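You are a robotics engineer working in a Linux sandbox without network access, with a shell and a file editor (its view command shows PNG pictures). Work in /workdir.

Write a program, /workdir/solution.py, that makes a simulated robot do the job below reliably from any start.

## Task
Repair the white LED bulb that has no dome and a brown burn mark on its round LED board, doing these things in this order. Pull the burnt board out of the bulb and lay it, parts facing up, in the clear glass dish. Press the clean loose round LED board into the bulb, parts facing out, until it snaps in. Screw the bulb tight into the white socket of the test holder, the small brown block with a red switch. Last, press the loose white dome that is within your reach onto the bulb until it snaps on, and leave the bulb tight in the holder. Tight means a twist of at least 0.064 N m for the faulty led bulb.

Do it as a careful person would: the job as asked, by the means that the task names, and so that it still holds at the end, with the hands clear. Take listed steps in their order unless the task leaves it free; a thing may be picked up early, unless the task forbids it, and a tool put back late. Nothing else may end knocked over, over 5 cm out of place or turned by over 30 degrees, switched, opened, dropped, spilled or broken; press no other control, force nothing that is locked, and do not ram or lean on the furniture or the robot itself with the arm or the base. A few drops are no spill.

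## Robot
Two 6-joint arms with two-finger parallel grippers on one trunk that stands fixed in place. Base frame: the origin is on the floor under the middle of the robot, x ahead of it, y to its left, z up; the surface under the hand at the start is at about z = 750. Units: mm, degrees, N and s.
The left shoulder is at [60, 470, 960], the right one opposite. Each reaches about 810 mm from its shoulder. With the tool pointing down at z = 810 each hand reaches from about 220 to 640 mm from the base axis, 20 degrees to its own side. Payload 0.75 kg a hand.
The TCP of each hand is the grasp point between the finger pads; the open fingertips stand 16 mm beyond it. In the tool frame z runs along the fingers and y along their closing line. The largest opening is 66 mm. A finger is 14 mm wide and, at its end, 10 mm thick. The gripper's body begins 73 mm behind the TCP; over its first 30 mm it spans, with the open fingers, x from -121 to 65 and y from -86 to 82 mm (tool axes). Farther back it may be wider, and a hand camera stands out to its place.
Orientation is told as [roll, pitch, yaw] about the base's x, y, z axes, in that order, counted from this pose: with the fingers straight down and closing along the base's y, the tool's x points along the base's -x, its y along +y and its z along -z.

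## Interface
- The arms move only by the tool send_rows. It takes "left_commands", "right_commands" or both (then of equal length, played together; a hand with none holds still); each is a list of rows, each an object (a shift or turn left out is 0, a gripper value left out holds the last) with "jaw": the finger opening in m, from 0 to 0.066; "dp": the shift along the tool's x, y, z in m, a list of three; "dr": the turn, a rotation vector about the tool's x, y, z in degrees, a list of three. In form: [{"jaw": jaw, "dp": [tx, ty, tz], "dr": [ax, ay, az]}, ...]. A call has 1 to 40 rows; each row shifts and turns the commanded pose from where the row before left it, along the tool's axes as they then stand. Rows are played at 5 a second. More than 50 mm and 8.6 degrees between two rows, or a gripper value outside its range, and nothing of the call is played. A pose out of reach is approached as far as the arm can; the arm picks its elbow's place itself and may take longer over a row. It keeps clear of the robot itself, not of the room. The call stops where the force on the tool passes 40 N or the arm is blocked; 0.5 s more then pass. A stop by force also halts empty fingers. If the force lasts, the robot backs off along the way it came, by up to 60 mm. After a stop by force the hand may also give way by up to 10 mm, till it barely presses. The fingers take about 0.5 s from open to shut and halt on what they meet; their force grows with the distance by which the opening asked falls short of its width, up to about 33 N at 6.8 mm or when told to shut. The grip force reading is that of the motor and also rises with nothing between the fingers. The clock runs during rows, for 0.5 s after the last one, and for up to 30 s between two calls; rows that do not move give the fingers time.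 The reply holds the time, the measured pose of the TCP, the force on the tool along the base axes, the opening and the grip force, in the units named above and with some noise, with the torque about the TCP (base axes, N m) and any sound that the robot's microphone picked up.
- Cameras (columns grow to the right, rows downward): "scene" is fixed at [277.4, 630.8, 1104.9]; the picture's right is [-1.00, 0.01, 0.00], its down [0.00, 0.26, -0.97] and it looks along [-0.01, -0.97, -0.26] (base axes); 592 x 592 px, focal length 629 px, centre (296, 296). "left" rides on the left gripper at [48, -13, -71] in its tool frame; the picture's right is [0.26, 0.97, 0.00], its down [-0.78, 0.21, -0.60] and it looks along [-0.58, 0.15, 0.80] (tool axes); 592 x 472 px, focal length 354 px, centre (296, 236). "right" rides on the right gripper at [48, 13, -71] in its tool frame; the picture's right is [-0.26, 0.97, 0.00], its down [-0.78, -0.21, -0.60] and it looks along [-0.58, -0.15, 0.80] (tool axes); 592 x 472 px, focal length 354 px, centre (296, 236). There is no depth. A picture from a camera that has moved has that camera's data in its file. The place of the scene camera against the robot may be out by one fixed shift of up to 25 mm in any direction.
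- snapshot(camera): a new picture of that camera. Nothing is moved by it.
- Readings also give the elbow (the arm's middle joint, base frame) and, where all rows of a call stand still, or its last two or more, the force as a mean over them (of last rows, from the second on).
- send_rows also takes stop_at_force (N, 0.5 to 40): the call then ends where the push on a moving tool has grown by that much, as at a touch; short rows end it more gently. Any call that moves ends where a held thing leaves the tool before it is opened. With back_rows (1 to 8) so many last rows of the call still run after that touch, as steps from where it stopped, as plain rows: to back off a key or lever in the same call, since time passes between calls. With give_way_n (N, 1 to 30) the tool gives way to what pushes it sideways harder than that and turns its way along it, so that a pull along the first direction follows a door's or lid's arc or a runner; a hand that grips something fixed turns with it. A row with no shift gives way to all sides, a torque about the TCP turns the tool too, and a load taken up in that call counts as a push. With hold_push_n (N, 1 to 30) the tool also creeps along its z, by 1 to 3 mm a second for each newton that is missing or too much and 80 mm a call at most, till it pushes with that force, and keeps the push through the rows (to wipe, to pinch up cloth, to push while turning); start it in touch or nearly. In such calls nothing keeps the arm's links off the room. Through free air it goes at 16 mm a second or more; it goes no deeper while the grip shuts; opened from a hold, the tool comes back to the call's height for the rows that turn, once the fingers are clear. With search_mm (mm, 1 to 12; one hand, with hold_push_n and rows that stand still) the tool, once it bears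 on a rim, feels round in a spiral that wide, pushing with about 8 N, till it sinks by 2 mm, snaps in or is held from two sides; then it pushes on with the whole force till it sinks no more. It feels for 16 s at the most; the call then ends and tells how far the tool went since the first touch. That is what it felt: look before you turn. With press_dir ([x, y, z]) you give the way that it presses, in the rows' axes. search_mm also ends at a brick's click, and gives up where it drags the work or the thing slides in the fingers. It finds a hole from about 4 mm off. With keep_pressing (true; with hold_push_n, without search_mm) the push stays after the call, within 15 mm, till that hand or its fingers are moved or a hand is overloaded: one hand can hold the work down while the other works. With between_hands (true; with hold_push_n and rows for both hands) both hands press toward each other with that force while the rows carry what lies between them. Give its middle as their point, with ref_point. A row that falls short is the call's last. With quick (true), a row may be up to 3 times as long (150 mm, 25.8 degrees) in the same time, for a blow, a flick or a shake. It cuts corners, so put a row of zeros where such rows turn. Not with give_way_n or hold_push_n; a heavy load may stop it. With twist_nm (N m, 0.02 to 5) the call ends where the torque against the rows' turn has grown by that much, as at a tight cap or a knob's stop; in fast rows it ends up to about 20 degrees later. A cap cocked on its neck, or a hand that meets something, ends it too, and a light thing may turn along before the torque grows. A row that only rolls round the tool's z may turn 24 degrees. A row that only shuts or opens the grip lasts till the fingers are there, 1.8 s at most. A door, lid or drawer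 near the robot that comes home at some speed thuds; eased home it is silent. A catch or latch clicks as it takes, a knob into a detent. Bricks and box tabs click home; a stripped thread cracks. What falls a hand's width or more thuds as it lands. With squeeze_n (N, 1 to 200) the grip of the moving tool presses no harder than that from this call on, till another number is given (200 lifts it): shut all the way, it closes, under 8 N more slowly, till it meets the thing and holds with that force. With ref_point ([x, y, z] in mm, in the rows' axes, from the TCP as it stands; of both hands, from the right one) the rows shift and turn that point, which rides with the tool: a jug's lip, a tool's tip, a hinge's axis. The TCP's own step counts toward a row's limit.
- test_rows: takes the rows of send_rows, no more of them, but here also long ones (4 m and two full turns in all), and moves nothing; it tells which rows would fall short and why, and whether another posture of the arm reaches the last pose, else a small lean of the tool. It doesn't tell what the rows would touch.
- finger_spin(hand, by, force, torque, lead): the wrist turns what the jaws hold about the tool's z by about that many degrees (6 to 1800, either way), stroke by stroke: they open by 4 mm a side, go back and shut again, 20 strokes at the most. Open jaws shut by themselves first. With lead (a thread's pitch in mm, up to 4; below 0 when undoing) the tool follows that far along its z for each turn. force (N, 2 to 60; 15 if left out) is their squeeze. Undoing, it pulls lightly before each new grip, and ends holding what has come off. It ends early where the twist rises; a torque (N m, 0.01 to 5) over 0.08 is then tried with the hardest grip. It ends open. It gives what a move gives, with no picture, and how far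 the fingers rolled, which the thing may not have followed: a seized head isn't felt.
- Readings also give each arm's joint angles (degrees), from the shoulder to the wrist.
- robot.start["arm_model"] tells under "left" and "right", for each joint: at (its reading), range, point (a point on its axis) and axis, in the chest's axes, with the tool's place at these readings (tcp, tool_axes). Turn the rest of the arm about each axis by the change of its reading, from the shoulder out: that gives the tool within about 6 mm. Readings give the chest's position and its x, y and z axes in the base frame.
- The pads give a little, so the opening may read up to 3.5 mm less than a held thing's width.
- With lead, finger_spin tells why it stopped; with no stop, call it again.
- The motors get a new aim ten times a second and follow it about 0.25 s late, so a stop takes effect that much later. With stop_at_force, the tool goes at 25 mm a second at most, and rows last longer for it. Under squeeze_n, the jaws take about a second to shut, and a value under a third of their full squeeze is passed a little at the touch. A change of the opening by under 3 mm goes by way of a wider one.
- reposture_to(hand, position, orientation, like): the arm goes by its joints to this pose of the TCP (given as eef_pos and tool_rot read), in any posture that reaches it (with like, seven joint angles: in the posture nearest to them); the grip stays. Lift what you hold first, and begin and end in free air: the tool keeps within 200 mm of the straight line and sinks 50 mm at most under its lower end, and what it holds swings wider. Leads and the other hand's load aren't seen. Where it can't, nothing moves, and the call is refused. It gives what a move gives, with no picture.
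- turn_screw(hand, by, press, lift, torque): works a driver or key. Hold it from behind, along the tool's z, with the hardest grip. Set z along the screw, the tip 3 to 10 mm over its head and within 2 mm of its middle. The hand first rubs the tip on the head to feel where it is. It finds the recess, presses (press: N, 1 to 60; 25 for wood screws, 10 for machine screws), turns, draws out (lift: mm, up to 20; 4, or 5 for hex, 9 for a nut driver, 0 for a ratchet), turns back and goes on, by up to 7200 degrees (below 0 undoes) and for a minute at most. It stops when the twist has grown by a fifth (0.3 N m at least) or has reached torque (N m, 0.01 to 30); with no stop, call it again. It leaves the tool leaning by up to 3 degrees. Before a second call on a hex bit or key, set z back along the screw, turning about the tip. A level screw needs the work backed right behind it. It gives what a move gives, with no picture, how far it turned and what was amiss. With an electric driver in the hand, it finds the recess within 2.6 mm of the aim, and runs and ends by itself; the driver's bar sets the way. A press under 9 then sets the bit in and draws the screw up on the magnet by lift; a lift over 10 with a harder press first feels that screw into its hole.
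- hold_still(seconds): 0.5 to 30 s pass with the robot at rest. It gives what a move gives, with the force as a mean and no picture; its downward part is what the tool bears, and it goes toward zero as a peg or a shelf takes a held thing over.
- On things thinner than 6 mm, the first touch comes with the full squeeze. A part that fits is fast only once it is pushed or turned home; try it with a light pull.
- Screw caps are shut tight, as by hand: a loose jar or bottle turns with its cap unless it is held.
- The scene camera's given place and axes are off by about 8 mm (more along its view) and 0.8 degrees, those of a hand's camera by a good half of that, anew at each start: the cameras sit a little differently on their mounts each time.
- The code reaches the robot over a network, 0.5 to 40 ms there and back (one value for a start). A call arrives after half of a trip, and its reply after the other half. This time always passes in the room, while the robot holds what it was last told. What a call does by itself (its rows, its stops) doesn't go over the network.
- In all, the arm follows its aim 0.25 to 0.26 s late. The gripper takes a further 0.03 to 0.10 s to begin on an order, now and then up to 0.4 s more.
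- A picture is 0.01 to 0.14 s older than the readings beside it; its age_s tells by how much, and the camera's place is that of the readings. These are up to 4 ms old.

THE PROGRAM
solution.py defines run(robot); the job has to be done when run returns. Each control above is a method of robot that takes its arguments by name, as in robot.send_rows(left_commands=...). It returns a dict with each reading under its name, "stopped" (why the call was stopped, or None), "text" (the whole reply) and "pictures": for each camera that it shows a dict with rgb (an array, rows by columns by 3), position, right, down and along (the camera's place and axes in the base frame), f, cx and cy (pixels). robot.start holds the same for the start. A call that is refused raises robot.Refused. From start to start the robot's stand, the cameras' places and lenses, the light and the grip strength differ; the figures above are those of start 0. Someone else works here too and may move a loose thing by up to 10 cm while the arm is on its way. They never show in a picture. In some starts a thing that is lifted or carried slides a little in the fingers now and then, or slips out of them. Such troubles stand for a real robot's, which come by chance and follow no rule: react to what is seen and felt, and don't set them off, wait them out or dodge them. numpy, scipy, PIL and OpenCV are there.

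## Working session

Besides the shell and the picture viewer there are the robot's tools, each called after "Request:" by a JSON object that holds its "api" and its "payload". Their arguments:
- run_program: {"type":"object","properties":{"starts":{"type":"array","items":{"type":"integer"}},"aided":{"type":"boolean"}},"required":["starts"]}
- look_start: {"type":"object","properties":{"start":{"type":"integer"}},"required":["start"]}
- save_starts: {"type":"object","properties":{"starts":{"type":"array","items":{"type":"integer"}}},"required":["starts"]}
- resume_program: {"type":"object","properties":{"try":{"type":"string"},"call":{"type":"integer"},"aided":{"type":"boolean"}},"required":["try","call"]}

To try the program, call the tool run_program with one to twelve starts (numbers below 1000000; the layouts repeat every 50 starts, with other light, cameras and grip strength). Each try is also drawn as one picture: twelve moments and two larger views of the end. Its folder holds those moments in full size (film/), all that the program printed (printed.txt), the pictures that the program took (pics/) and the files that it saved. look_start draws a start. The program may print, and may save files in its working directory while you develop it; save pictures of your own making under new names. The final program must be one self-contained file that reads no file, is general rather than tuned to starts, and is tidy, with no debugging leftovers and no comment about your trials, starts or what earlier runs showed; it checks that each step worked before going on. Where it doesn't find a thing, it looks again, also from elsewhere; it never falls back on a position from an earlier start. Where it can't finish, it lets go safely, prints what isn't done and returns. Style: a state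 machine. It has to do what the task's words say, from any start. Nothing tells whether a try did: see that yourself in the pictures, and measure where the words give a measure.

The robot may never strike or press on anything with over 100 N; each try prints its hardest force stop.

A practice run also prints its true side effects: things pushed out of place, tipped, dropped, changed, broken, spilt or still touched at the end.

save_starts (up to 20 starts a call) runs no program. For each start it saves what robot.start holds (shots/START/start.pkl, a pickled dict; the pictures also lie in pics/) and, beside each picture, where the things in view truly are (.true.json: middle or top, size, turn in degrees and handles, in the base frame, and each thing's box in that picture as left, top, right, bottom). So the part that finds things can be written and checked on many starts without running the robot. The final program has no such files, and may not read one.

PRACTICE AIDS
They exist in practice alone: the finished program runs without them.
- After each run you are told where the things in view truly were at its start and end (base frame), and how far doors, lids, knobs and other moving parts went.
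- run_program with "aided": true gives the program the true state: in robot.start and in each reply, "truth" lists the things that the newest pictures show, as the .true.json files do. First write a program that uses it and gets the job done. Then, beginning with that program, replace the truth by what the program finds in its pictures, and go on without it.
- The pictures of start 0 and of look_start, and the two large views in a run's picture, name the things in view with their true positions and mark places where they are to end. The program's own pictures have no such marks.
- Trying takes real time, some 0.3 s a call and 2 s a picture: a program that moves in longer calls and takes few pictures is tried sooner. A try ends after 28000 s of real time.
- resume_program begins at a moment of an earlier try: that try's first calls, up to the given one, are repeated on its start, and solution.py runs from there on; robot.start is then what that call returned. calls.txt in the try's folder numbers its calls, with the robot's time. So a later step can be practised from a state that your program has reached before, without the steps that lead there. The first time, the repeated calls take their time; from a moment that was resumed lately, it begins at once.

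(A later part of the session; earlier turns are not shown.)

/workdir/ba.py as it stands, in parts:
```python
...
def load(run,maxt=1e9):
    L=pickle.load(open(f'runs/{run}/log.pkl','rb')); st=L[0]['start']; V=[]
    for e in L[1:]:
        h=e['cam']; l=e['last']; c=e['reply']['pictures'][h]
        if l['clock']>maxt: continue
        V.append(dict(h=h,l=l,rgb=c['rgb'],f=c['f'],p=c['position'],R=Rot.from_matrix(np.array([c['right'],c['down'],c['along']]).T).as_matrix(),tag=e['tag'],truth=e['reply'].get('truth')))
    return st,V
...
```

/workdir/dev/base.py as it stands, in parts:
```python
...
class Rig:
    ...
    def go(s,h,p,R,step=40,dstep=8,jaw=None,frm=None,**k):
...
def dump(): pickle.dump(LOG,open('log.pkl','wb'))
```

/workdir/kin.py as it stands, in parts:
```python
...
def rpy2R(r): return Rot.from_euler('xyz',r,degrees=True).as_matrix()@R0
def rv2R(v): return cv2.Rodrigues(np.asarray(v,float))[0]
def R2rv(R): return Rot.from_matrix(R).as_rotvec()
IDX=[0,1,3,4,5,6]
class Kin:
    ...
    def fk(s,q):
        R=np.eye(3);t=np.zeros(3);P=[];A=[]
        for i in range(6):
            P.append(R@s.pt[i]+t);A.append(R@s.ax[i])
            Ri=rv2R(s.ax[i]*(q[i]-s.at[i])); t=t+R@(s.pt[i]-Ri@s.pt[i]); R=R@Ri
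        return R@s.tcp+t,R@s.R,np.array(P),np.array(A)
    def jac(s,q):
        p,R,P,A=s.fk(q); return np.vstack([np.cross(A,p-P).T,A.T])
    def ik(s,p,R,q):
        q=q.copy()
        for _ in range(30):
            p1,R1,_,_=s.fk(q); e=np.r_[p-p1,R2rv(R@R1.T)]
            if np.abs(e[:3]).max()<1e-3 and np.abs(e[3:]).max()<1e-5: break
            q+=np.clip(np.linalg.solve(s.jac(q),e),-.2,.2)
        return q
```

```bash
cd /workdir; cat > fit.py <<'E'
from kin import *
import sys
from scipy.optimize import least_squares
np.set_printoptions(precision=2,suppress=True,linewidth=200)
st,V,obs,C,Rm,X,e=pickle.load(open(f'v/ba_{sys.argv[1]}.pkl','rb'))
cnt=np.bincount(obs[e<1,0].astype(int),minlength=len(V))
KS={h:Kin(st,h) for h in('left','right')}
def mount(h):
    s=1 if h=='left' else -1
    t=np.array([48,-13*s,-71.]); M=np.array([[.256*s,.9667,0],[-.7762,.2056*s,-.596],[-.5762,.1526*s,.803]]).T
    return t,Rot.from_matrix(M).as_matrix()
def grav(K,q):
    p,R,P,A=K.fk(q)
    ms=[(1,.79,P[1]+.74*(P[2]-P[1])),(2,.32,P[2]+.35*(P[4]-P[2])),(3,.41,P[2]+.84*(P[4]-P[2])),(4,.115,p-153*R[:,2]),(5,.85,p+R@[-15,0,-100])]
    return np.array([sum(A[j]@np.cross((c-P[j])/1000,[0,0,-9.81*m]) for k,m,c in ms if k>=j) for j in range(6)])
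use=[i for i in range(len(V)) if cnt[i]>45]
for v in V:
    h=v['h'];K=KS[h];l=v['l']
    v['q']=K.ik(np.array(l[h+'_eef_pos']),rpy2R(l[h+'_tool_rot']),np.radians(l[h+'_joint angles'])[IDX]); v['g']=grav(K,v['q'])
    J=K.jac(v['q']); v['tau']=J.T@np.r_[np.array(l[h+'_ft_force'])/1000,l[h+'_moment']]
def model(x,mode):
    out=[]
    G=rv2R(np.radians(x[0:3]));c0=np.array([400,0,900.])
    for i in use:
        v=V[i];h=v['h'];y=x[7:37] if h=='left' else x[37:67]
        dq=y[:6]+y[6:12]*v['g']*mode[0]+y[12:18]*np.tanh(v['g']/.05)*mode[1]+y[18:24]*v['tau']*mode[2]
        p,R,_,_=KS[h].fk(v['q']+np.radians(dq)); t,M=mount(h)
        pc=p+R@(t+y[24:27]);Rc=R@M@rv2R(np.radians(y[27:30]))
        out.append(np.r_[(1+x[6]/100)*G@(C[i]-c0)+c0+x[3:6]-pc,np.degrees(R2rv(G@Rm[i]@Rc.T))])
    return np.array(out)
for mode in [(0,0,0),(1,0,0),(1,1,0),(1,1,1)]:
    pw=np.r_[[.01]*7,np.tile(np.r_[[.3]*6,[.5]*6,[.5]*6,[.5]*6,[.2]*3,[1]*3],2)]
    f=lambda x: np.r_[(model(x,mode)*[2,2,2,10,10,10]).ravel(),x*pw]
    r=least_squares(f,np.zeros(67),loss='soft_l1')
    res=model(r.x,mode); print(mode,'rms',np.sqrt((res**2).mean(0)),'med',np.median(abs(res),0)); print('gauge',r.x[:7])
    for y in (r.x[7:37],r.x[37:]): print(' off',y[:6],'comp',y[6:12],'bl',y[12:18],'tau',y[18:24],'cam',y[24:])
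print(np.c_[res,[V[i]['g'] for i in use]][::3])
E
time python3 fit.py 005_start3
```

```text
(0, 0, 0) rms [1.91 1.7  3.73 0.58 0.65 0.09] med [0.49 0.41 0.34 0.07 0.08 0.04]
gauge [-1.17 -1.75  1.2   1.83 -6.54 -1.51 -2.9 ]
 off [ 0.98  0.25 -0.43  0.02 -3.27  2.51] comp [ 0.  0.  0.  0. -0. -0.] bl [ 0. -0. -0.  0. -0.  0.] tau [ 0. -0. -0.  0. -0.  0.] cam [-0.91  1.4  -3.48 -0.06 -0.06 -0.33]
 off [ 0.74  0.74 -0.46 -4.96  1.14 -0.09] comp [ 0.  0. -0. -0.  0. -0.] bl [ 0.  0.  0.  0. -0. -0.] tau [ 0.  0. -0.  0. -0.  0.] cam [-2.91  6.39  3.37 -0.1  -0.01 -0.22]
(1, 0, 0) rms [1.9  1.68 3.6  0.57 0.64 0.08] med [0.37 0.35 0.32 0.06 0.07 0.05]
gauge [-1.21 -1.72  1.15  1.97 -6.93 -2.27 -2.88]
 off [ 1.01  0.78 -0.41  0.02 -3.34  2.49] comp [ 0.   -0.05 -0.03  0.12 -0.17  0.36] bl [-0.  0. -0.  0. -0. -0.] tau [-0.  0.  0. -0. -0. -0.] cam [-1.02  1.52 -3.4  -0.01 -0.06 -0.34]
 off [ 0.71  0.67  0.42 -4.98  1.14 -0.07] comp [ 0.    0.01 -0.24  0.14 -0.28  0.66] bl [ 0.  0. -0. -0. -0. -0.] tau [-0.  0.  0.  0.  0. -0.] cam [-2.82  6.25  3.63 -0.07 -0.01 -0.21]
(1, 1, 0) rms [1.85 1.65 3.62 0.56 0.63 0.09] med [0.35 0.37 0.26 0.07 0.07 0.04]
gauge [-1.14 -1.8   1.16  1.85 -6.82 -1.77 -2.92]
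 off [ 1.06  0.41 -0.2  -0.01 -3.26  2.56] comp [-0.   -0.03 -0.06  0.67 -1.11 -0.25] bl [-0.    0.15 -0.07 -0.12  0.2   0.08] tau [-0. -0.  0. -0. -0. -0.] cam [-1.15  1.76 -3.33 -0.08 -0.01 -0.3 ]
 off [ 0.74  0.37  0.63 -4.97  1.14 -0.05] comp [-0.    0.02 -0.34 -0.18  0.99  0.21] bl [ 0.    0.13  0.22  0.08 -0.23  0.03] tau [-0. -0.  0.  0.  0.  0.] cam [-2.91  6.29  3.89 -0.11  0.01 -0.2 ]
(1, 1, 1) rms [1.79 1.63 3.57 0.55 0.62 0.09] med [0.37 0.32 0.27 0.08 0.05 0.05]
gauge [-1.11 -1.77  1.16  2.05 -6.62 -2.72 -2.88]
 off [ 1.03  0.4   0.24 -0.02 -3.31  2.54] comp [ 0.   -0.03 -0.2   0.73 -1.11 -0.27] bl [ 0.    0.14  0.09 -0.12  0.17  0.07] tau [-0.01 -0.02  0.02 -0.01  0.    0.04] cam [-1.31  1.71 -2.85 -0.04 -0.   -0.29]
 off [ 0.72  0.59  0.54 -4.92  1.01 -0.09] comp [-0.    0.01 -0.33 -0.03  0.69  0.19] bl [-0.    0.21  0.19  0.05 -0.21 -0.04] tau [-0.02  0.   -0.01 -0.07  0.03 -0.45] cam [-2.71  6.07  3.79 -0.11 -0.   -0.21]
[[ 0.27  0.32  0.18  0.08 -0.05  0.07  0.    9.12  4.09 -0.02 -0.02  0.  ]
 [-0.85 -1.14 -1.53 -0.15  0.44 -0.29  0.   10.37  4.   -0.02 -0.02 -0.  ]
 [-0.19  0.66 -0.36 -0.06 -0.03 -0.04  0.    8.62  3.79  0.29 -0.2  -0.04]
 [ 1.45  1.41  0.44 -0.1   0.15  0.05  0.    9.96  4.27 -0.27  0.08  0.02]
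 [-0.83  0.29  0.16 -0.07 -0.03  0.05  0.    8.77  3.81 -0.05 -0.28 -0.03]
 [ 0.75  1.18 -1.21 -0.34 -0.   -0.17  0.    7.78  3.85 -0.09 -0.17 -0.01]
 [ 0.27  0.26 -0.45  0.02 -0.1   0.09  0.    8.15  3.87  0.05 -0.02 -0.01]
 [-0.82 -0.11 -0.59  0.   -0.1  -0.04  0.    7.29  3.6  -0.03  0.08  0.01]
 [-0.74 -0.32  0.04 -0.03 -0.05  0.08  0.    7.31  3.64 -0.03  0.09  0.01]
 [-0.34  1.31  0.08 -0.09  0.07 -0.05  0.    9.15  4.12 -0.02 -0.05 -0.  ]
 [-0.59  0.58 -0.33  0.08  0.05  0.01  0.   10.27  4.16 -0.02 -0.01  0.  ]
 [-0.29  0.1  -0.12  0.04 -0.01 -0.1   0.    9.38  4.04 -0.21 -0.05  0.01]
 [ 0.49 -0.17 -0.2  -0.07 -0.01  0.1   0.    8.97  3.75  0.31 -0.24 -0.03]
 [ 0.12 -0.18 -0.7  -0.02 -0.01 -0.05  0.    8.17  3.82  0.26  0.05 -0.04]
 [ 0.29 -0.46 -0.01 -0.02 -0.23  0.05  0.    6.84  3.75 -0.03  0.14  0.02]
 [ 0.38 -0.38  0.4  -0.03  0.03  0.03  0.    7.55  3.54  0.02  0.24  0.01]
 [-0.18 -0.35  0.1  -0.03 -0.01 -0.01  0.    7.56  3.58  0.02  0.24  0.01]]
real	3m58.928s
user	4m7.124s
sys	0m0.236s
```

```bash
cd /workdir; (cat dev/base.py; grep -v '^import\|^from' kin.py) > dev/base2.py; cat > dev/e3.py <<'E'
def run(robot):
    g=Rig(robot); D=[]
    for h,sg in (('right',-1),('left',1)):
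        K=Kin(robot.start,h)
        g.go(h,[330,sg*130,900],[0,0,0])
        q0=K.ik(*g.cmd[h],np.radians(g.last[h+'_joint angles'])[IDX])
        def step(dq,n=1,tag=''):
            p,R,_,_=K.fk(q0+np.radians(dq))
            rows=g.rows(*g.cmd[h],p,R)+[{}]*(n-1); g.last=robot.send_rows(**{h+'_commands':rows}); g.cmd[h]=(p,R)
            D.append(dict(h=h,tag=tag,qc=q0+np.radians(dq),l={k:v for k,v in g.last.items() if k not in('pictures','truth')}))
        for a in list(np.arange(0,3,.3))+list(np.arange(3,-3,-.3))+list(np.arange(-3,0.01,.3)): step(np.ones(6)*a,tag='ramp')
        for i in range(4): step(np.zeros(6),10,tag='wait')
        for a in (3,0,-3,0):
            step(np.ones(6)*a,1,'jump'); step(np.ones(6)*a,1,'w'); step(np.ones(6)*a,10,'w')
        g.go(h,[300,sg*400,1000],[0,0,0])
    pickle.dump((robot.start,D),open('log.pkl','wb'))
E
cat dev/base2.py dev/e3.py > solution.py
```

```text
(no output)
```

Request:
{"api": "run_program", "payload": {"starts": [0,3]}}

```text
start 0: the program ran to its end; ended at 123 s after 118 calls; force stops 0; side effects: none; picture: runs/006_start0/film.png
truly, at the start (base frame, mm): faulty led bulb middle [320.0, -50.0, 786.0], turned -90.0 degrees; faulty led board middle [320.0, -50.0, 827.0], turned -90.0 degrees; glass dish middle [320.0, -250.0, 763.0], turned -90.0 degrees; bulb test holder middle [497.0, 120.0, 775.0], turned -90.0 degrees; bulb diffuser middle [310.0, 70.0, 768.0], turned -90.0 degrees; black crocodile clip middle [473.0, -139.0, 754.0], turned 176.0 degrees; new led board middle [300.0, -150.0, 757.0], turned -90.0 degrees; green hook clip lead middle [571.0, -250.0, 752.0]; green hook clip middle [489.0, -95.0, 753.0], turned 99.0 degrees; yellow hook clip lead middle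 [575.0, -247.0, 752.0]; bulb test switch middle [496.0, 86.0, 778.0], turned to -12.0 degrees (shut -12.0, open 12.0); red hook clip middle [515.0, -104.0, 753.0], turned 103.0 degrees; yellow hook clip middle [501.0, -93.0, 753.0], turned 96.0 degrees; red hook clip lead middle [584.0, -249.0, 752.0]; black tester clip middle [546.0, -390.0, 755.0], turned -56.0 degrees; black crocodile clip lead middle [591.0, -233.0, 753.0]
truly, at the end (base frame, mm): faulty led bulb middle [320.0, -50.0, 786.0], turned -90.0 degrees; glass dish middle [320.0, -250.0, 763.0], turned -90.0 degrees; bulb test holder middle [497.0, 120.0, 775.0], turned -90.0 degrees; red tester clip middle [534.0, -448.0, 755.0], turned -98.0 degrees; bulb test holder cord middle [491.0, 229.0, 767.0]; black tester clip middle [546.0, -390.0, 755.0], turned -56.0 degrees; new led board middle [300.0, -150.0, 757.0], turned -90.0 degrees; driver chip middle [483.0, -570.0, 751.0], turned -50.0 degrees; red probe plug middle [545.0, -476.0, 754.0], turned -98.0 degrees; black probe lead middle [546.0, -481.0, 754.0]; black probe plug middle [574.0, -402.0, 754.0], turned -56.0 degrees; red probe lead middle [505.0, -588.0, 753.0]; green hook clip lead middle [571.0, -250.0, 752.0]; black crocodile clip middle [473.0, -139.0, 754.0], turned 176.0 degrees; yellow hook clip lead middle [575.0, -247.0, 752.0]; bulb diffuser middle [310.0, 70.0, 768.0], turned -90.0 degrees
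truly, parts that move: bulb test switch turns from -12 (shut) to 12 (open) degrees: -12 at the start, -12 to -12 on the way, -12 at the end
right go [ 330. -130.  900.] [0. 0. 0.] -> t 1.7 [328.9, -134.7, 903.3] [-0.2, 0.0, 0.2] F [-7.8, -11.5, 0.4] M [-0.16, 0.28, -0.02] w 66.0 0.0 q [51.3, 19.4, 0.0, 94.2, -0.1, 66.6, 51.1] stop None []
right go [ 300. -400. 1000.] [0. 0. 0.] -> t 61.3 [302.3, -395.2, 1000.3] [0.3, 0.1, 0.2] F [13.2, 4.9, 3.6] M [0.03, -0.3, -0.01] w 66.0 0.0 q [16.9, -18.7, 0.0, 120.8, 0.3, 77.9, 16.6] stop None []
left go [330. 130. 900.] [0. 0. 0.] -> t 62.6 [329.3, 126.7, 897.2] [0.5, 0.6, -0.2] F [7.5, -11.2, -1.0] M [0.18, 0.07, 0.0] w 66.0 0.1 q [51.8, 21.3, 0.0, 92.5, 0.3, 67.0, 51.4] stop None []
left go [ 300.  400. 1000.] [0. 0. 0.] -> t 122.6 [303.2, 401.2, 1001.0] [-0.7, 0.1, -0.2] F [11.2, -4.3, 2.3] M [-0.01, -0.31, 0.0] w 66.0 0.0 q [15.2, -18.9, 0.0, 120.9, 0.8, 78.0, 14.9] stop None []

start 3: the program ran to its end; ended at 123 s after 118 calls; force stops 0; side effects: none; picture: runs/006_start3/film.png
truly, at the start (base frame, mm): faulty led bulb middle [420.0, 50.0, 786.0], turned -90.0 degrees; faulty led board middle [420.0, 50.0, 827.0], turned -90.0 degrees; glass dish middle [420.0, -150.0, 763.0], turned -90.0 degrees; bulb test holder middle [597.0, 220.0, 775.0], turned -90.0 degrees; new led board middle [400.0, -50.0, 757.0], turned -90.0 degrees; black crocodile clip middle [573.0, -39.0, 754.0], turned 176.0 degrees; green hook clip middle [589.0, 5.0, 753.0], turned 99.0 degrees; yellow hook clip middle [601.0, 7.0, 753.0], turned 96.0 degrees; red hook clip middle [615.0, -4.0, 753.0], turned 103.0 degrees; red lead plug middle [637.0, -5.0, 754.0], turned 104.0 degrees; usb lead socket middle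 [627.0, 24.0, 754.0], turned 95.0 degrees; green hook clip lead middle [671.0, -150.0, 752.0]; bulb diffuser middle [410.0, 170.0, 768.0], turned -90.0 degrees; yellow hook clip lead middle [675.0, -147.0, 752.0]; red hook clip lead middle [684.0, -149.0, 752.0]; black tester clip middle [646.0, -290.0, 755.0], turned -56.0 degrees
truly, at the end (base frame, mm): faulty led bulb middle [420.0, 50.0, 786.0], turned -90.0 degrees; faulty led board middle [420.0, 50.0, 827.0], turned -90.0 degrees; glass dish middle [420.0, -150.0, 763.0], turned -90.0 degrees; bulb test holder middle [597.0, 220.0, 775.0], turned -90.0 degrees; bulb diffuser middle [410.0, 170.0, 768.0], turned -90.0 degrees; bulb test holder cord middle [591.0, 329.0, 767.0]; driver chip middle [583.0, -470.0, 751.0], turned -50.0 degrees; bulb test holder plug middle [615.0, 402.0, 781.0], turned 0.0 degrees; red probe lead middle [605.0, -488.0, 753.0]; tweezers middle [579.0, -578.0, 755.0], turned 76.0 degrees; tweezer leaf middle [581.0, -591.0, 754.0], turned to -0.0 degrees (shut 0.0, open 4.0); red tester clip middle [634.0, -348.0, 755.0], turned -98.0 degrees; black probe lead middle [646.0, -381.0, 754.0]; red probe plug middle [645.0, -376.0, 754.0], turned -98.0 degrees; bulb test switch middle [596.0, 186.0, 778.0], turned to -12.0 degrees (shut -12.0, open 12.0); red test probe middle [644.0, -504.0, 755.0], turned 97.0 degrees
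truly, parts that move: tweezer leaf turns from 0 (shut) to 4 (open) degrees: -0 at the start, -0 to -0 on the way, -0 at the end; bulb test switch turns from -12 (shut) to 12 (open) degrees: -12 at the start, -12 to -12 on the way, -12 at the end
right go [ 330. -130.  900.] [0. 0. 0.] -> t 1.3 [329.1, -130.1, 891.9] [-1.1, 0.8, -0.1] F [11.4, 14.3, -2.0] M [-0.19, 0.25, -0.03] w 66.1 0.2 q [51.7, 21.5, 0.0, 93.2, 0.0, 66.6, 51.8] stop None []
right go [ 300. -400. 1000.] [0. 0. 0.] -> t 61.0 [304.4, -400.2, 996.5] [0.5, 0.0, 0.1] F [12.1, 4.8, 1.0] M [-0.02, -0.39, 0.0] w 66.1 0.1 q [15.5, -18.4, 0.0, 121.4, 0.5, 77.0, 15.2] stop None []
left go [330. 130. 900.] [0. 0. 0.] -> t 62.7 [333.9, 130.7, 907.4] [-0.7, -0.5, -0.1] F [2.8, -2.2, 4.8] M [0.22, 0.32, -0.02] w 66.0 0.1 q [51.0, 19.5, 0.0, 93.2, 0.1, 66.5, 50.9] stop None []
left go [ 300.  400. 1000.] [0. 0. 0.] -> t 122.8 [301.8, 399.2, 996.6] [-0.5, 0.1, -0.2] F [11.9, -3.4, 1.7] M [-0.02, -0.41, -0.03] w 66.0 0.0 q [15.9, -18.8, 0.0, 121.7, 0.5, 77.2, 15.5] stop None []
```

```bash
cd /workdir; python3 -c "import matplotlib" ; cat > an3.py <<'E'
from kin import *
import sys
np.set_printoptions(precision=2,suppress=True,linewidth=200)
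for run in ('006_start0','006_start3'):
  st,D=pickle.load(open(f'runs/{run}/log.pkl','rb'))
  for h in ('right','left'):
    K=Kin(st,h);E=[];T=[];q0=None
    for i,d in enumerate([d for d in D if d['h']==h]):
        l=d['l']; q=K.ik(np.array(l[h+'_eef_pos']),rpy2R(l[h+'_tool_rot']),np.radians(l[h+'_joint angles'])[IDX])
        tau=K.jac(q).T@np.r_[np.array(l[h+'_ft_force'])/1000,l[h+'_moment']]
        if q0 is None:q0=d['qc']
        E.append(np.degrees(d['qc']-q));T.append(tau)
        if run=='006_start0' and h=='right': print(d['tag'],'%.1f'%np.degrees(d['qc']-q0)[0],E[-1],tau)
    E=np.array(E);T=np.array(T)
    print(run,h,'up',E[7:11].mean(0),'down',E[24:31].mean(0))
    print('   fit e=a*tau+b',[np.polyfit(T[:,j],E[:,j],1).round(2) for j in range(6)])
E
python3 an3.py
```

```text
ramp 0.0 [ 0.15  0.85 -0.7   0.26  0.03  0.15] [-0.47  0.06  1.85 -0.08  1.52  0.02]
ramp 0.3 [ 0.24  0.99 -0.39  0.44  0.14  0.29] [-0.43 -1.32  0.1  -0.17  0.63 -0.02]
ramp 0.6 [ 0.24  1.06 -0.05  0.46  0.3  -0.  ] [-0.4  -2.55 -1.98 -0.28 -0.44 -0.05]
ramp 0.9 [0.21 0.86 0.11 0.53 0.21 0.17] [-0.18 -1.41 -0.73 -0.2  -0.11 -0.07]
ramp 1.2 [0.25 0.88 0.17 0.44 0.   0.29] [-0.44 -1.37 -0.65 -0.36 -0.06 -0.07]
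ramp 1.5 [ 0.19  0.79  0.33  0.65  0.07 -0.11] [-0.23 -2.32 -2.22 -0.24 -0.69 -0.1 ]
ramp 1.8 [0.33 0.81 0.19 0.41 0.22 0.18] [-0.38 -2.23 -2.15 -0.31 -0.67 -0.07]
ramp 2.1 [0.16 0.73 0.16 0.78 0.44 0.13] [-0.61 -2.39 -1.9  -0.33 -0.46 -0.06]
ramp 2.4 [0.24 0.78 0.37 0.49 0.24 0.09] [-0.12 -2.76 -2.84 -0.17 -0.94 -0.11]
ramp 2.7 [0.16 0.84 0.28 0.42 0.24 0.22] [-0.37 -2.27 -2.41 -0.07 -0.87 -0.03]
ramp 3.0 [ 0.25  0.68  0.38  0.43 -0.25  0.03] [-0.75 -2.23 -2.06 -0.38 -0.4  -0.04]
ramp 2.7 [-0.12  0.41 -0.06  0.27 -0.1  -0.31] [-0.09 -0.71 -0.74  0.17  0.06  0.09]
ramp 2.4 [-0.15  0.08 -0.34  0.17 -0.28 -0.53] [0.4  1.6  4.42 0.25 2.27 0.09]
ramp 2.1 [-0.13 -0.26 -0.17  0.25 -0.51 -0.11] [0.02 1.64 3.59 0.11 1.95 0.11]
ramp 1.8 [-0.13 -0.57 -0.28  0.25 -0.32 -0.28] [-0.02  1.8   2.41  0.03  1.03  0.04]
ramp 1.5 [-0.25 -0.78 -0.46  0.38 -0.32 -0.51] [0.49 3.   3.82 0.32 1.35 0.06]
ramp 1.2 [-0.13 -1.1  -0.56  0.13 -0.59 -0.03] [0.12 2.98 2.89 0.13 0.86 0.04]
ramp 0.9 [-0.29 -1.33 -0.84  0.32  0.09 -0.34] [ 0.53  3.42  1.26  0.3  -0.42 -0.  ]
ramp 0.6 [-0.15 -1.61 -0.69  0.14 -0.13 -0.28] [0.2  4.16 3.07 0.14 0.44 0.04]
ramp 0.3 [-0.34 -1.7  -0.53  0.38 -0.23 -0.32] [0.2  3.62 2.63 0.2  0.44 0.07]
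ramp 0.0 [-0.36 -1.96  0.    0.23 -0.43 -0.44] [0.05 3.7  2.45 0.18 0.24 0.09]
ramp -0.3 [-0.51 -1.69 -0.17  0.43 -0.05 -0.62] [ 0.09  2.74  0.02  0.13 -1.04  0.01]
ramp -0.6 [-0.46 -1.57 -0.44  0.15 -0.01 -0.67] [ 0.32  2.08 -0.29  0.33 -0.91  0.11]
ramp -0.9 [-0.42 -1.68 -0.57  0.21 -0.27 -0.48] [0.38 4.35 3.13 0.34 0.26 0.06]
ramp -1.2 [-0.46 -1.78 -0.5   0.4  -0.25 -0.71] [0.44 3.99 2.95 0.41 0.49 0.08]
ramp -1.5 [-0.39 -1.76 -0.46  0.32 -0.36 -0.32] [0.66 4.25 3.23 0.49 0.68 0.07]
ramp -1.8 [-0.31 -1.64 -0.55  0.03 -0.08 -0.32] [0.45 4.26 3.07 0.35 0.5  0.09]
ramp -2.1 [-0.29 -1.48 -0.72  0.1  -0.15 -0.52] [0.35 4.01 3.09 0.35 0.65 0.11]
ramp -2.4 [-0.19 -1.5  -0.62  0.14 -0.13 -0.31] [ 0.43  3.15  1.41  0.25 -0.15  0.03]
ramp -2.7 [-0.16 -1.52 -0.8  -0.01  0.02 -0.  ] [0.46 3.39 2.41 0.38 0.47 0.09]
ramp -3.0 [-0.24 -1.44 -0.83  0.12  0.12 -0.2 ] [0.53 3.41 1.78 0.28 0.02 0.02]
ramp -2.7 [ 0.06 -1.11 -0.5   0.35  0.44  0.14] [-0.26  1.18 -2.22 -0.27 -1.99 -0.05]
ramp -2.4 [ 0.09 -0.84 -0.15  0.43  0.51  0.25] [-0.29 -0.47 -4.36 -0.33 -2.96 -0.06]
ramp -2.1 [-0.03 -0.51 -0.16  0.59  0.7  -0.33] [-0.41 -1.09 -4.75 -0.4  -3.08 -0.11]
ramp -1.8 [ 0.04 -0.2   0.09  0.6   0.28 -0.17] [-0.38 -1.79 -4.32 -0.36 -2.47 -0.07]
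ramp -1.5 [ 0.04  0.1  -0.05  0.63  0.26 -0.  ] [-0.39 -1.58 -3.77 -0.34 -2.04 -0.06]
ramp -1.2 [ 0.21  0.43 -0.01  0.22  0.34  0.04] [-0.29 -1.17 -1.31 -0.18 -0.63 -0.04]
ramp -0.9 [-0.    0.68  0.31  0.59  0.31 -0.01] [-0.78 -2.9  -3.13 -0.44 -1.05 -0.08]
ramp -0.6 [0.08 0.57 0.51 0.49 0.15 0.3 ] [-0.18 -2.88 -2.71 -0.24 -0.86 -0.06]
ramp -0.3 [0.21 0.61 0.46 0.4  0.09 0.05] [-0.26 -2.6  -2.6  -0.24 -0.91 -0.06]
ramp 0.0 [-0.    0.87 -0.01  0.62  0.35 -0.04] [-0.31 -2.35 -2.41 -0.28 -0.76 -0.08]
wait 0.0 [-0.07  0.93 -0.38  0.67  0.45 -0.13] [-0.6  -2.19 -2.23 -0.33 -0.59 -0.04]
wait 0.0 [-0.1   0.89 -0.42  0.65  0.39 -0.16] [-0.36 -1.82 -1.42 -0.27 -0.18 -0.05]
wait 0.0 [-0.1   0.76 -0.37  0.63  0.32 -0.15] [-0.28 -1.14 -0.79 -0.2  -0.01 -0.07]
wait 0.0 [-0.11  0.77 -0.46  0.63  0.41 -0.07] [-0.37 -1.44 -0.73 -0.25  0.16 -0.06]
jump 3.0 [0.12 1.16 0.07 0.32 0.25 0.01] [-0.16 -2.3  -2.33 -0.14 -0.78 -0.06]
w 3.0 [ 0.07  1.07  0.02  0.28  0.24 -0.01] [-0.17 -2.23 -2.1  -0.17 -0.67 -0.09]
w 3.0 [ 0.02  1.   -0.06  0.31  0.17 -0.05] [-0.14 -1.94 -1.52 -0.11 -0.36 -0.06]
jump 0.0 [-0.42 -1.37 -1.3   0.32  0.36 -0.53] [0.41 4.09 2.67 0.29 0.25 0.06]
w 0.0 [-0.36 -1.37 -1.17  0.34  0.37 -0.48] [0.26 3.62 2.35 0.32 0.2  0.1 ]
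w 0.0 [-0.35 -1.25 -1.08  0.37  0.44 -0.49] [ 0.51  3.29  1.62  0.37 -0.21  0.08]
jump -3.0 [-0.08 -1.48 -0.79  0.18 -0.1  -0.17] [0.14 3.83 2.96 0.27 0.71 0.07]
w -3.0 [-0.06 -1.45 -0.58  0.26 -0.13 -0.17] [-0.12  3.53  2.43  0.18  0.43  0.09]
w -3.0 [-0.02 -1.41 -0.4   0.2  -0.14 -0.18] [-0.04  2.87  1.37  0.14 -0.07  0.06]
jump 0.0 [ 0.18  1.4  -0.43  0.65  0.52  0.03] [-0.15 -2.79 -2.61 -0.26 -0.8  -0.09]
w 0.0 [ 0.18  1.2  -0.56  0.36  0.39  0.04] [-0.14 -1.55 -0.69 -0.13 -0.    0.02]
w 0.0 [ 0.18  1.16 -0.58  0.34  0.31  0.05] [ 0.37 -1.32  0.01  0.07  0.41 -0.03]
006_start0 right up [0.2  0.76 0.3  0.53 0.17 0.12] down [-0.29 -1.59 -0.64  0.16 -0.12 -0.34]
   fit e=a*tau+b [array([-0.45, -0.08]), array([-0.39, -0.04]), array([-0.11, -0.3 ]), array([-0.49,  0.36]), array([-0.19,  0.06]), array([-2.49, -0.15])]
006_start0 left up [0.   0.68 0.57 0.13 0.   0.07] down [-0.06 -1.2  -0.47 -0.25 -0.19  0.02]
   fit e=a*tau+b [array([-0.22,  0.03]), array([-0.39, -0.11]), array([-0.16,  0.07]), array([-0.5 , -0.06]), array([-0.15, -0.15]), array([-2.03,  0.11])]
006_start3 right up [0.16 0.86 0.4  0.38 0.19 0.02] down [-0.21 -1.25 -0.39 -0.09 -0.3  -0.18]
   fit e=a*tau+b [array([-0.15, -0.09]), array([-0.35, -0.02]), array([-0.13, -0.02]), array([-0.47,  0.17]), array([-0.15, -0.06]), array([-1.34, -0.15])]
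006_start3 left up [0.15 0.84 0.17 0.35 0.3  0.06] down [-0.26 -1.55 -0.34 -0.05 -0.37 -0.24]
   fit e=a*tau+b [array([-0.4 ,  0.09]), array([-0.4 , -0.08]), array([-0.09, -0.09]), array([-0.71,  0.1 ]), array([-0.2 ,  0.02]), array([-2.45,  0.07])]Traceback (most recent call last):
  File "<string>", line 1, in <module>
    import matplotlib
ModuleNotFoundError: No module named 'matplotlib'
```

```bash
cd /workdir; cat > dev/e4.py <<'E'
def run(robot):
    g=Rig(robot); D=[]
    rng=np.random.default_rng(0)
    for h,sg in (('right',-1),('left',1)):
        K=Kin(robot.start,h)
        base=np.array([350,sg*80,920.])
        g.go(h,base,[0,0,0])
        def meas():
            l=g.last; return K.ik(np.array(l[h+'_eef_pos']),rpy2R(l[h+'_tool_rot']),np.radians(l[h+'_joint angles'])[IDX])
        half=np.radians([.17,1.1,.35,.18,.2,.12]); bias=np.radians([0,-.3,0,0,0,0])
        for k in range(16):
            if k%4==0: tp=base+rng.uniform(-30,30,3); tR=rpy2R(rng.uniform(-10,10,3))
            elif k%4==1: tp=tp+[0,0,-15]
            else: tp=tp+rng.uniform(-3,3,3)
            q=meas(); qt=K.ik(tp,tR,q); errs=[]
            for it in range(6):
                e=qt-q
                qc=qt+bias+half*np.clip(e/np.radians(.05),-1,1)
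                p,R,_,_=K.fk(qc)
                g.last=robot.send_rows(**{h+'_commands':g.rows(*g.cmd[h],p,R,step=15,dstep=4)}); g.cmd[h]=(p,R)
                q1=meas(); dq=q1-q; moved=np.abs(dq)>np.radians(.08)
                D.append(dict(h=h,qc=qc,qt=qt,q0=q,q1=q1,l={k:v for k,v in g.last.items() if k not in('pictures','truth')}))
                obs=qc-q1-half*np.sign(dq)
                bias=np.where(moved,bias+.7*(obs-bias),bias+.7*np.clip(qt-q1,-.003,.003))
                q=q1
                errs.append(np.array(g.last[h+'_eef_pos'])-tp)
            print(h,k,*errs,np.degrees(bias).round(2))
        g.go(h,[300,sg*400,1000],[0,0,0])
    pickle.dump((robot.start,D),open('log.pkl','wb'))
E
cat dev/base2.py dev/e4.py > solution.py
```

```text
(no output)
```

Request:
{"api": "run_program", "payload": {"starts": [3], "aided": true}}

```text
start 3: the program ran to its end; ended at 171 s after 196 calls; force stops 0; side effects: none; picture: runs/007_start3/film.png
truly, at the start (base frame, mm): faulty led bulb middle [420.0, 50.0, 786.0], turned -90.0 degrees; faulty led board middle [420.0, 50.0, 827.0], turned -90.0 degrees; glass dish middle [420.0, -150.0, 763.0], turned -90.0 degrees; bulb test holder middle [597.0, 220.0, 775.0], turned -90.0 degrees; new led board middle [400.0, -50.0, 757.0], turned -90.0 degrees; black crocodile clip middle [573.0, -39.0, 754.0], turned 176.0 degrees; green hook clip middle [589.0, 5.0, 753.0], turned 99.0 degrees; yellow hook clip middle [601.0, 7.0, 753.0], turned 96.0 degrees; red hook clip middle [615.0, -4.0, 753.0], turned 103.0 degrees; red lead plug middle [637.0, -5.0, 754.0], turned 104.0 degrees; usb lead socket middle [627.0, 24.0, 754.0], turned 95.0 degrees; green hook clip lead middle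 [671.0, -150.0, 752.0]; bulb diffuser middle [410.0, 170.0, 768.0], turned -90.0 degrees; yellow hook clip lead middle [675.0, -147.0, 752.0]; red hook clip lead middle [684.0, -149.0, 752.0]; black tester clip middle [646.0, -290.0, 755.0], turned -56.0 degrees
truly, at the end (base frame, mm): faulty led bulb middle [420.0, 50.0, 786.0], turned -90.0 degrees; faulty led board middle [420.0, 50.0, 827.0], turned -90.0 degrees; glass dish middle [420.0, -150.0, 763.0], turned -90.0 degrees; bulb test holder middle [597.0, 220.0, 775.0], turned -90.0 degrees; bulb diffuser middle [410.0, 170.0, 768.0], turned -90.0 degrees; bulb test holder cord middle [591.0, 329.0, 767.0]; bulb test holder plug middle [615.0, 402.0, 781.0], turned 0.0 degrees; driver chip middle [583.0, -470.0, 751.0], turned -50.0 degrees; red probe lead middle [605.0, -488.0, 753.0]; tweezers middle [579.0, -578.0, 755.0], turned 76.0 degrees; tweezer leaf middle [581.0, -591.0, 754.0], turned to -0.0 degrees (shut 0.0, open 4.0); bulb test switch middle [596.0, 186.0, 778.0], turned to -12.0 degrees (shut -12.0, open 12.0); red tester clip middle [634.0, -348.0, 755.0], turned -98.0 degrees; black probe lead middle [646.0, -381.0, 754.0]; red probe plug middle [645.0, -376.0, 754.0], turned -98.0 degrees; red test probe middle [644.0, -504.0, 755.0], turned 97.0 degrees
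truly, parts that move: bulb test switch turns from -12 (shut) to 12 (open) degrees: -12 at the start, -12 to -12 on the way, -12 at the end; tweezer leaf turns from 0 (shut) to 4 (open) degrees: -0 at the start, -0 to -0 on the way, -0 at the end
 q [53.3, 28.0, 0.0, 76.0, 0.1, 76.5, 53.2] stop None []
left 0 [ 1.2 -0.1 -1.8] [ 0.5  0.2 -1.1] [-1.6  0.8 -0.5] [-0.2  0.6  0.7] [ 0.7 -0.6 -0. ] [ 1.1 -1.   0.7] [ 0.  -0.6  0.7  0.2 -0.2 -0.1]
left 1 [-0.6  1.5 -0.3] [-0.8  0.5 -2.6] [ 0.3 -0.7 -0.1] [-0.3  0.3 -0.4] [-0.1  0.6 -0.7] [-0.3  0.6 -1.4] [ 0.  -0.7  0.1  0.2 -0.   0.1]
left 2 [-1.5 -1.4 -0.6] [ 0.4  1.8 -0.1] [-1.  -0.9  1. ] [-0.1 -0.5  1.3] [ 0.   0.1 -0.4] [-0.5  0.2 -0.7] [-0.1 -0.7  0.3  0.3 -0.3 -0.3]
left 3 [1.3 1.6 1.8] [-0.7  0.1  0.8] [-0.9  0.6 -0.9] [-0.1  0.9 -1. ] [ 0.7 -1.2  1.5] [-0.2 -2.3  0.5] [-0.  -0.5  0.2  0.1 -0.1 -0.2]
left 4 [-0.1 -1.9 -1.4] [ 0.2 -1.5 -1.6] [-0.2  2.  -5. ] [-2.1  1.3 -3.1] [-0.2  2.  -1.9] [-0.2  1.1 -1.2] [-0.1 -1.1  0.1  0.3 -0.3 -0.2]
left 5 [ 0.7 -1.5  4.5] [0.8 0.4 0.2] [ 0.  -0.3  0.3] [ 0.2 -0.5  0.6] [ 0.3 -0.5  0.8] [ 0.6 -1.6  1. ] [-0.1 -0.9  0.4  0.3 -0.4 -0.2]
left 6 [ 1.  -0.4 -0. ] [-1.   1.1  0.8] [-0.4  0.8  1.7] [-0.4  0.9 -0.1] [-0.3 -0.3 -0.3] [ 0.6  0.  -0.1] [-0.  -0.6  0.1  0.1 -0.1  0.1]
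left 7 [-0.4 -0.8 -0.9] [-0.1 -0.5 -0.4] [ 0.2 -0.  -0.3] [ 0.2 -0.3  1.2] [-0.4  0.7 -1.1] [-0.   0.2 -0.7] [-0.1 -0.8  0.   0.3 -0.   0.1]
left 8 [ 1.6 -2.4  1.8] [-0.4 -0.9  1.1] [-1.8  0.6 -1.2] [-0.3  1.8 -0.3] [ 0.5  0.1 -0.3] [-0.1 -0.1  0.4] [-0.1 -0.6 -0.1 -0.1  0.1 -0. ]
left 9 [0.7 0.4 0.8] [ 0.1  0.2 -1.3] [ 0.4 -0.2  0.4] [ 0.4 -0.1  0.6] [-0.1  0.1 -0.2] [-0.4  0.3  0. ] [ 0.  -0.7  0.2  0.2 -0.2  0.2]
left 10 [-0.3 -0.5  0.8] [ 0.2 -0.4  0.6] [ 0.1  0.5 -1.5] [ 0.6 -0.2  1.1] [ 0.2 -0.8  0.1] [ 0.5 -1.1 -0.2] [ 0.  -0.8  0.1 -0.1 -0.   0. ]
left 11 [ 0.3 -0.6 -0.1] [ 0.4  0.3 -0.4] [-0.7  0.3  0.1] [-0.7 -0.2  0.4] [ 1.5  0.5 -0.7] [-0.2 -0.3 -0.3] [-0.1 -0.7 -0.1  0.1  0.3 -0.3]
left 12 [-0.6 -0.5  0.7] [ 0.6  0.5 -0.1] [ 0.2 -0.3 -0.8] [0.3 0.4 0.4] [0.3 0.1 0.7] [0.5 1.3 0.8] [ 0.1 -0.7  0.2  0.  -0.   0.1]
left 13 [-0.4 -1.2  2.1] [ 0.4  0.4 -0.4] [-0.2  0.2 -0.6] [ 0.4  0.6 -0.1] [-0.4 -1.2  0. ] [ 0.7 -0.3  0. ] [-0.1 -0.8  0.7  0.2  0.   0. ]
left 14 [-0.4  1.2  0.3] [-1.2  1.7 -3.5] [-1.3  1.4 -2.3] [0.6 0.6 0.5] [-0.9 -1.2 -0.1] [ 0.4  0.4 -2. ] [-0.1 -0.2 -0.1  0.1 -0.1 -0.1]
left 15 [-1.6  1.3 -1.5] [-0.1  0.3 -0.6] [ 0.6 -0.6  1.1] [ 0.4 -1.1  1.5] [ 0.4 -1.6  1.2] [ 1.1 -0.1  0.7] [ 0.  -0.2  0.1  0.1 -0.1  0.1]
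left go [ 300.  400. 1000.] [0. 0. 0.] -> t 171.0 [304.3, 395.0, 996.5] [-0.2, 0.2, -0.3] F [12.6, -4.7, 1.3] M [-0.01, -0.45, 0.02] w 66.0 0.2 q [16.9, -18.0, 0.0, 121.0, 0.2, 77.2, 16.5] stop None []
```

```bash
cd /workdir; cat runs/007*/printed.txt
```

```text
right go [350. -80. 920.] [0. 0. 0.] -> t 1.3 [349.7, -79.4, 927.4] [0.5, -0.6, -0.1] F [2.5, 3.1, 6.1] M [-0.3, 0.27, 0.0] w 66.1 0.2 q [53.5, 27.7, 0.0, 76.0, -0.1, 75.7, 53.6] stop None []
right 0 [-1.6 -1.2 -0.6] [-1.1 -0.7 -1. ] [2.2 0.6 1.8] [1.1 1.7 1.6] [-1.  -1.5 -1.7] [-0.5 -0.6  0.3] [-0.  -0.1 -0.2  0.2 -0.3 -0.2]
right 1 [-0.   1.3  0.2] [-0.   0.1 -0.6] [-0.6  0.1 -0.6] [ 0.2 -0.5 -0.8] [1.6 1.7 3.7] [1.2 1.2 2.4] [-0.1 -0.1 -0.2  0.2  0.  -0.1]
right 2 [-0.5  0.1 -1.6] [ 0.6 -0.8  0.7] [ 0.1  0.  -0.4] [-0.9  0.4  0.3] [ 0.5 -0.2  0.2] [-0.2  0.   0.2] [-0.1  0.4 -0.1  0.  -0.1 -0.1]
right 3 [ 0.1 -1.3 -5.6] [ 0.3 -1.4 -1.5] [-0.1  0.2 -0. ] [ 0.3 -0.8 -1.1] [-0.5 -0.1  0.2] [ 0.3 -0.2  0.8] [ 0.1 -0.1 -0.5  0.2  0.3  0.1]
right 4 [-0.9  2.1  1.4] [-0.1  0.2  0.9] [-0.1  0.2  0.4] [ 0.2 -0.1  0.5] [ 0.2 -0.   0.5] [-0.1  0.4 -0.3] [-0.1 -0.3  0.3  0.1 -0.4 -0.1]
right 5 [-0.8 -0.8 -1.2] [-0.3  0.8 -1.4] [ 0.3 -1.3 -0.4] [1.4 2.2 3.1] [-0.2 -0.6 -4.6] [-1.7  0.2 -2.8] [-0.3 -0.2 -0.2 -0.   0.1 -0.4]
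right 6 [ 1.9 -0.6 -1. ] [ 0.3 -0.5  0.6] [-0.5  0.2  0.8] [ 0.6  0.1 -0.1] [ 0.9  0.2 -0.5] [-0.4  0.5 -0.9] [-0.1 -0.6  0.2  0.  -0.1 -0.1]
right 7 [ 1.3 -0.6  0.5] [ 0.  -0.8  0.8] [-1.4  0.8 -2.1] [-0.9  0.1 -0.3] [ 0.3 -0.4  1.1] [  0.   -0.9 -11.8] [-0.1  0.3 -0.1  0.1  0.5 -0.2]
right 8 [-0.1 -2.7 -4.5] [-0.6 -0.8 -1.5] [-0.5 -0.5 -0.6] [ 0.7  1.2 -0.3] [0.2 1.2 1.8] [-0.3 -1.2 -0.2] [ 0.   0.1 -0.5 -0.1  0.2 -0. ]
right 9 [-0.2  0.4 -0.5] [ 0.6  0.6 -1. ] [ 0.1 -0.6 -0.6] [ 0.3 -0.5  0.2] [-0.2  0.6 -1.2] [ 0.3  0.5 -0.6] [ 0.  -0.3 -0.   0.2 -0.1 -0.1]
right 10 [ 0.8 -0.9  0.4] [-1.4 -0.1 -0.9] [0.5 1.2 1.5] [-0.4 -0.4 -1.3] [-1.3 -1.4 -1. ] [0.7 0.7 2.4] [-0.  -0.2 -0.   0.1 -0.3 -0. ]
right 11 [-0.1  1.1  0.8] [ 0.5 -0.3 -2.5] [-0.4 -0.7  0.8] [0.4 0.4 1.8] [ -1.   -1.1 -13. ] [ 1.3  0.6 -2.8] [-0.   0.1 -0.1  0.2  0.1 -0.1]
right 12 [-1.  -1.4 -3.8] [-0.1  0.3 -1.2] [ 0.   0.9 10.4] [0.1 0.7 3.5] [-0.4  0.8  0.1] [ 0.7 -0.3  0.1] [ 0.1 -0.5  0.  -0.1 -0.2 -0.1]
right 13 [ 1.9 -0.1  1.4] [-0.7 -1.  -2.3] [1.1 1.9 2.6] [ 0.9  0.1 -0.3] [-0.9 -0.7  0.1] [ 0.7  1.6 -0.2] [ 0.  -0.6  0.1  0.2  0.1  0. ]
right 14 [-1.  -1.4  0.7] [-0.8 -1.2  1.1] [  0.3   0.9 -10.4] [ 0.5  0.6 -5.7] [-0.3 -0.6 -3.8] [-0.3 -0.3 -0.4] [-0.  -0.5  0.   0.2 -0.1 -0.1]
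right 15 [1.1 0.5 0.8] [-0.1  0.8 -1.1] [0. 1. 2.] [-0.4 -1.4 -2.8] [-1.7 -1.1 -0.8] [ 0.2  0.3 -1.2] [-0.1 -0.3  0.1  0.1 -0.2 -0.2]
right go [ 300. -400. 1000.] [0. 0. 0.] -> t 87.9 [296.7, -399.3, 997.8] [0.5, 0.0, -0.1] F [11.8, 4.6, 2.2] M [-0.01, -0.43, -0.02] w 66.1 0.1 q [16.2, -19.9, 0.0, 122.4, 0.5, 77.5, 16.2] stop None []
left go [350.  80. 920.] [0. 0. 0.] -> t 89.7 [348.7, 82.7, 924.6] [0.3, 0.3, 0.0] F [-10.7, 14.7, -1.9] M [0.28, 0.33, -0.03] w 66.0 0.0 q [53.3, 28.0, 0.0, 76.0, 0.1, 76.5, 53.2] stop None []
left 0 [ 1.2 -0.1 -1.8] [ 0.5  0.2 -1.1] [-1.6  0.8 -0.5] [-0.2  0.6  0.7] [ 0.7 -0.6 -0. ] [ 1.1 -1.   0.7] [ 0.  -0.6  0.7  0.2 -0.2 -0.1]
left 1 [-0.6  1.5 -0.3] [-0.8  0.5 -2.6] [ 0.3 -0.7 -0.1] [-0.3  0.3 -0.4] [-0.1  0.6 -0.7] [-0.3  0.6 -1.4] [ 0.  -0.7  0.1  0.2 -0.   0.1]
left 2 [-1.5 -1.4 -0.6] [ 0.4  1.8 -0.1] [-1.  -0.9  1. ] [-0.1 -0.5  1.3] [ 0.   0.1 -0.4] [-0.5  0.2 -0.7] [-0.1 -0.7  0.3  0.3 -0.3 -0.3]
left 3 [1.3 1.6 1.8] [-0.7  0.1  0.8] [-0.9  0.6 -0.9] [-0.1  0.9 -1. ] [ 0.7 -1.2  1.5] [-0.2 -2.3  0.5] [-0.  -0.5  0.2  0.1 -0.1 -0.2]
left 4 [-0.1 -1.9 -1.4] [ 0.2 -1.5 -1.6] [-0.2  2.  -5. ] [-2.1  1.3 -3.1] [-0.2  2.  -1.9] [-0.2  1.1 -1.2] [-0.1 -1.1  0.1  0.3 -0.3 -0.2]
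left 5 [ 0.7 -1.5  4.5] [0.8 0.4 0.2] [ 0.  -0.3  0.3] [ 0.2 -0.5  0.6] [ 0.3 -0.5  0.8] [ 0.6 -1.6  1. ] [-0.1 -0.9  0.4  0.3 -0.4 -0.2]
left 6 [ 1.  -0.4 -0. ] [-1.   1.1  0.8] [-0.4  0.8  1.7] [-0.4  0.9 -0.1] [-0.3 -0.3 -0.3] [ 0.6  0.  -0.1] [-0.  -0.6  0.1  0.1 -0.1  0.1]
left 7 [-0.4 -0.8 -0.9] [-0.1 -0.5 -0.4] [ 0.2 -0.  -0.3] [ 0.2 -0.3  1.2] [-0.4  0.7 -1.1] [-0.   0.2 -0.7] [-0.1 -0.8  0.   0.3 -0.   0.1]
left 8 [ 1.6 -2.4  1.8] [-0.4 -0.9  1.1] [-1.8  0.6 -1.2] [-0.3  1.8 -0.3] [ 0.5  0.1 -0.3] [-0.1 -0.1  0.4] [-0.1 -0.6 -0.1 -0.1  0.1 -0. ]
left 9 [0.7 0.4 0.8] [ 0.1  0.2 -1.3] [ 0.4 -0.2  0.4] [ 0.4 -0.1  0.6] [-0.1  0.1 -0.2] [-0.4  0.3  0. ] [ 0.  -0.7  0.2  0.2 -0.2  0.2]
left 10 [-0.3 -0.5  0.8] [ 0.2 -0.4  0.6] [ 0.1  0.5 -1.5] [ 0.6 -0.2  1.1] [ 0.2 -0.8  0.1] [ 0.5 -1.1 -0.2] [ 0.  -0.8  0.1 -0.1 -0.   0. ]
left 11 [ 0.3 -0.6 -0.1] [ 0.4  0.3 -0.4] [-0.7  0.3  0.1] [-0.7 -0.2  0.4] [ 1.5  0.5 -0.7] [-0.2 -0.3 -0.3] [-0.1 -0.7 -0.1  0.1  0.3 -0.3]
left 12 [-0.6 -0.5  0.7] [ 0.6  0.5 -0.1] [ 0.2 -0.3 -0.8] [0.3 0.4 0.4] [0.3 0.1 0.7] [0.5 1.3 0.8] [ 0.1 -0.7  0.2  0.  -0.   0.1]
left 13 [-0.4 -1.2  2.1] [ 0.4  0.4 -0.4] [-0.2  0.2 -0.6] [ 0.4  0.6 -0.1] [-0.4 -1.2  0. ] [ 0.7 -0.3  0. ] [-0.1 -0.8  0.7  0.2  0.   0. ]
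left 14 [-0.4  1.2  0.3] [-1.2  1.7 -3.5] [-1.3  1.4 -2.3] [0.6 0.6 0.5] [-0.9 -1.2 -0.1] [ 0.4  0.4 -2. ] [-0.1 -0.2 -0.1  0.1 -0.1 -0.1]
left 15 [-1.6  1.3 -1.5] [-0.1  0.3 -0.6] [ 0.6 -0.6  1.1] [ 0.4 -1.1  1.5] [ 0.4 -1.6  1.2] [ 1.1 -0.1  0.7] [ 0.  -0.2  0.1  0.1 -0.1  0.1]
left go [ 300.  400. 1000.] [0. 0. 0.] -> t 171.0 [304.3, 395.0, 996.5] [-0.2, 0.2, -0.3] F [12.6, -4.7, 1.3] M [-0.01, -0.45, 0.02] w 66.0 0.2 q [16.9, -18.0, 0.0, 121.0, 0.2, 77.2, 16.5] stop None []
```

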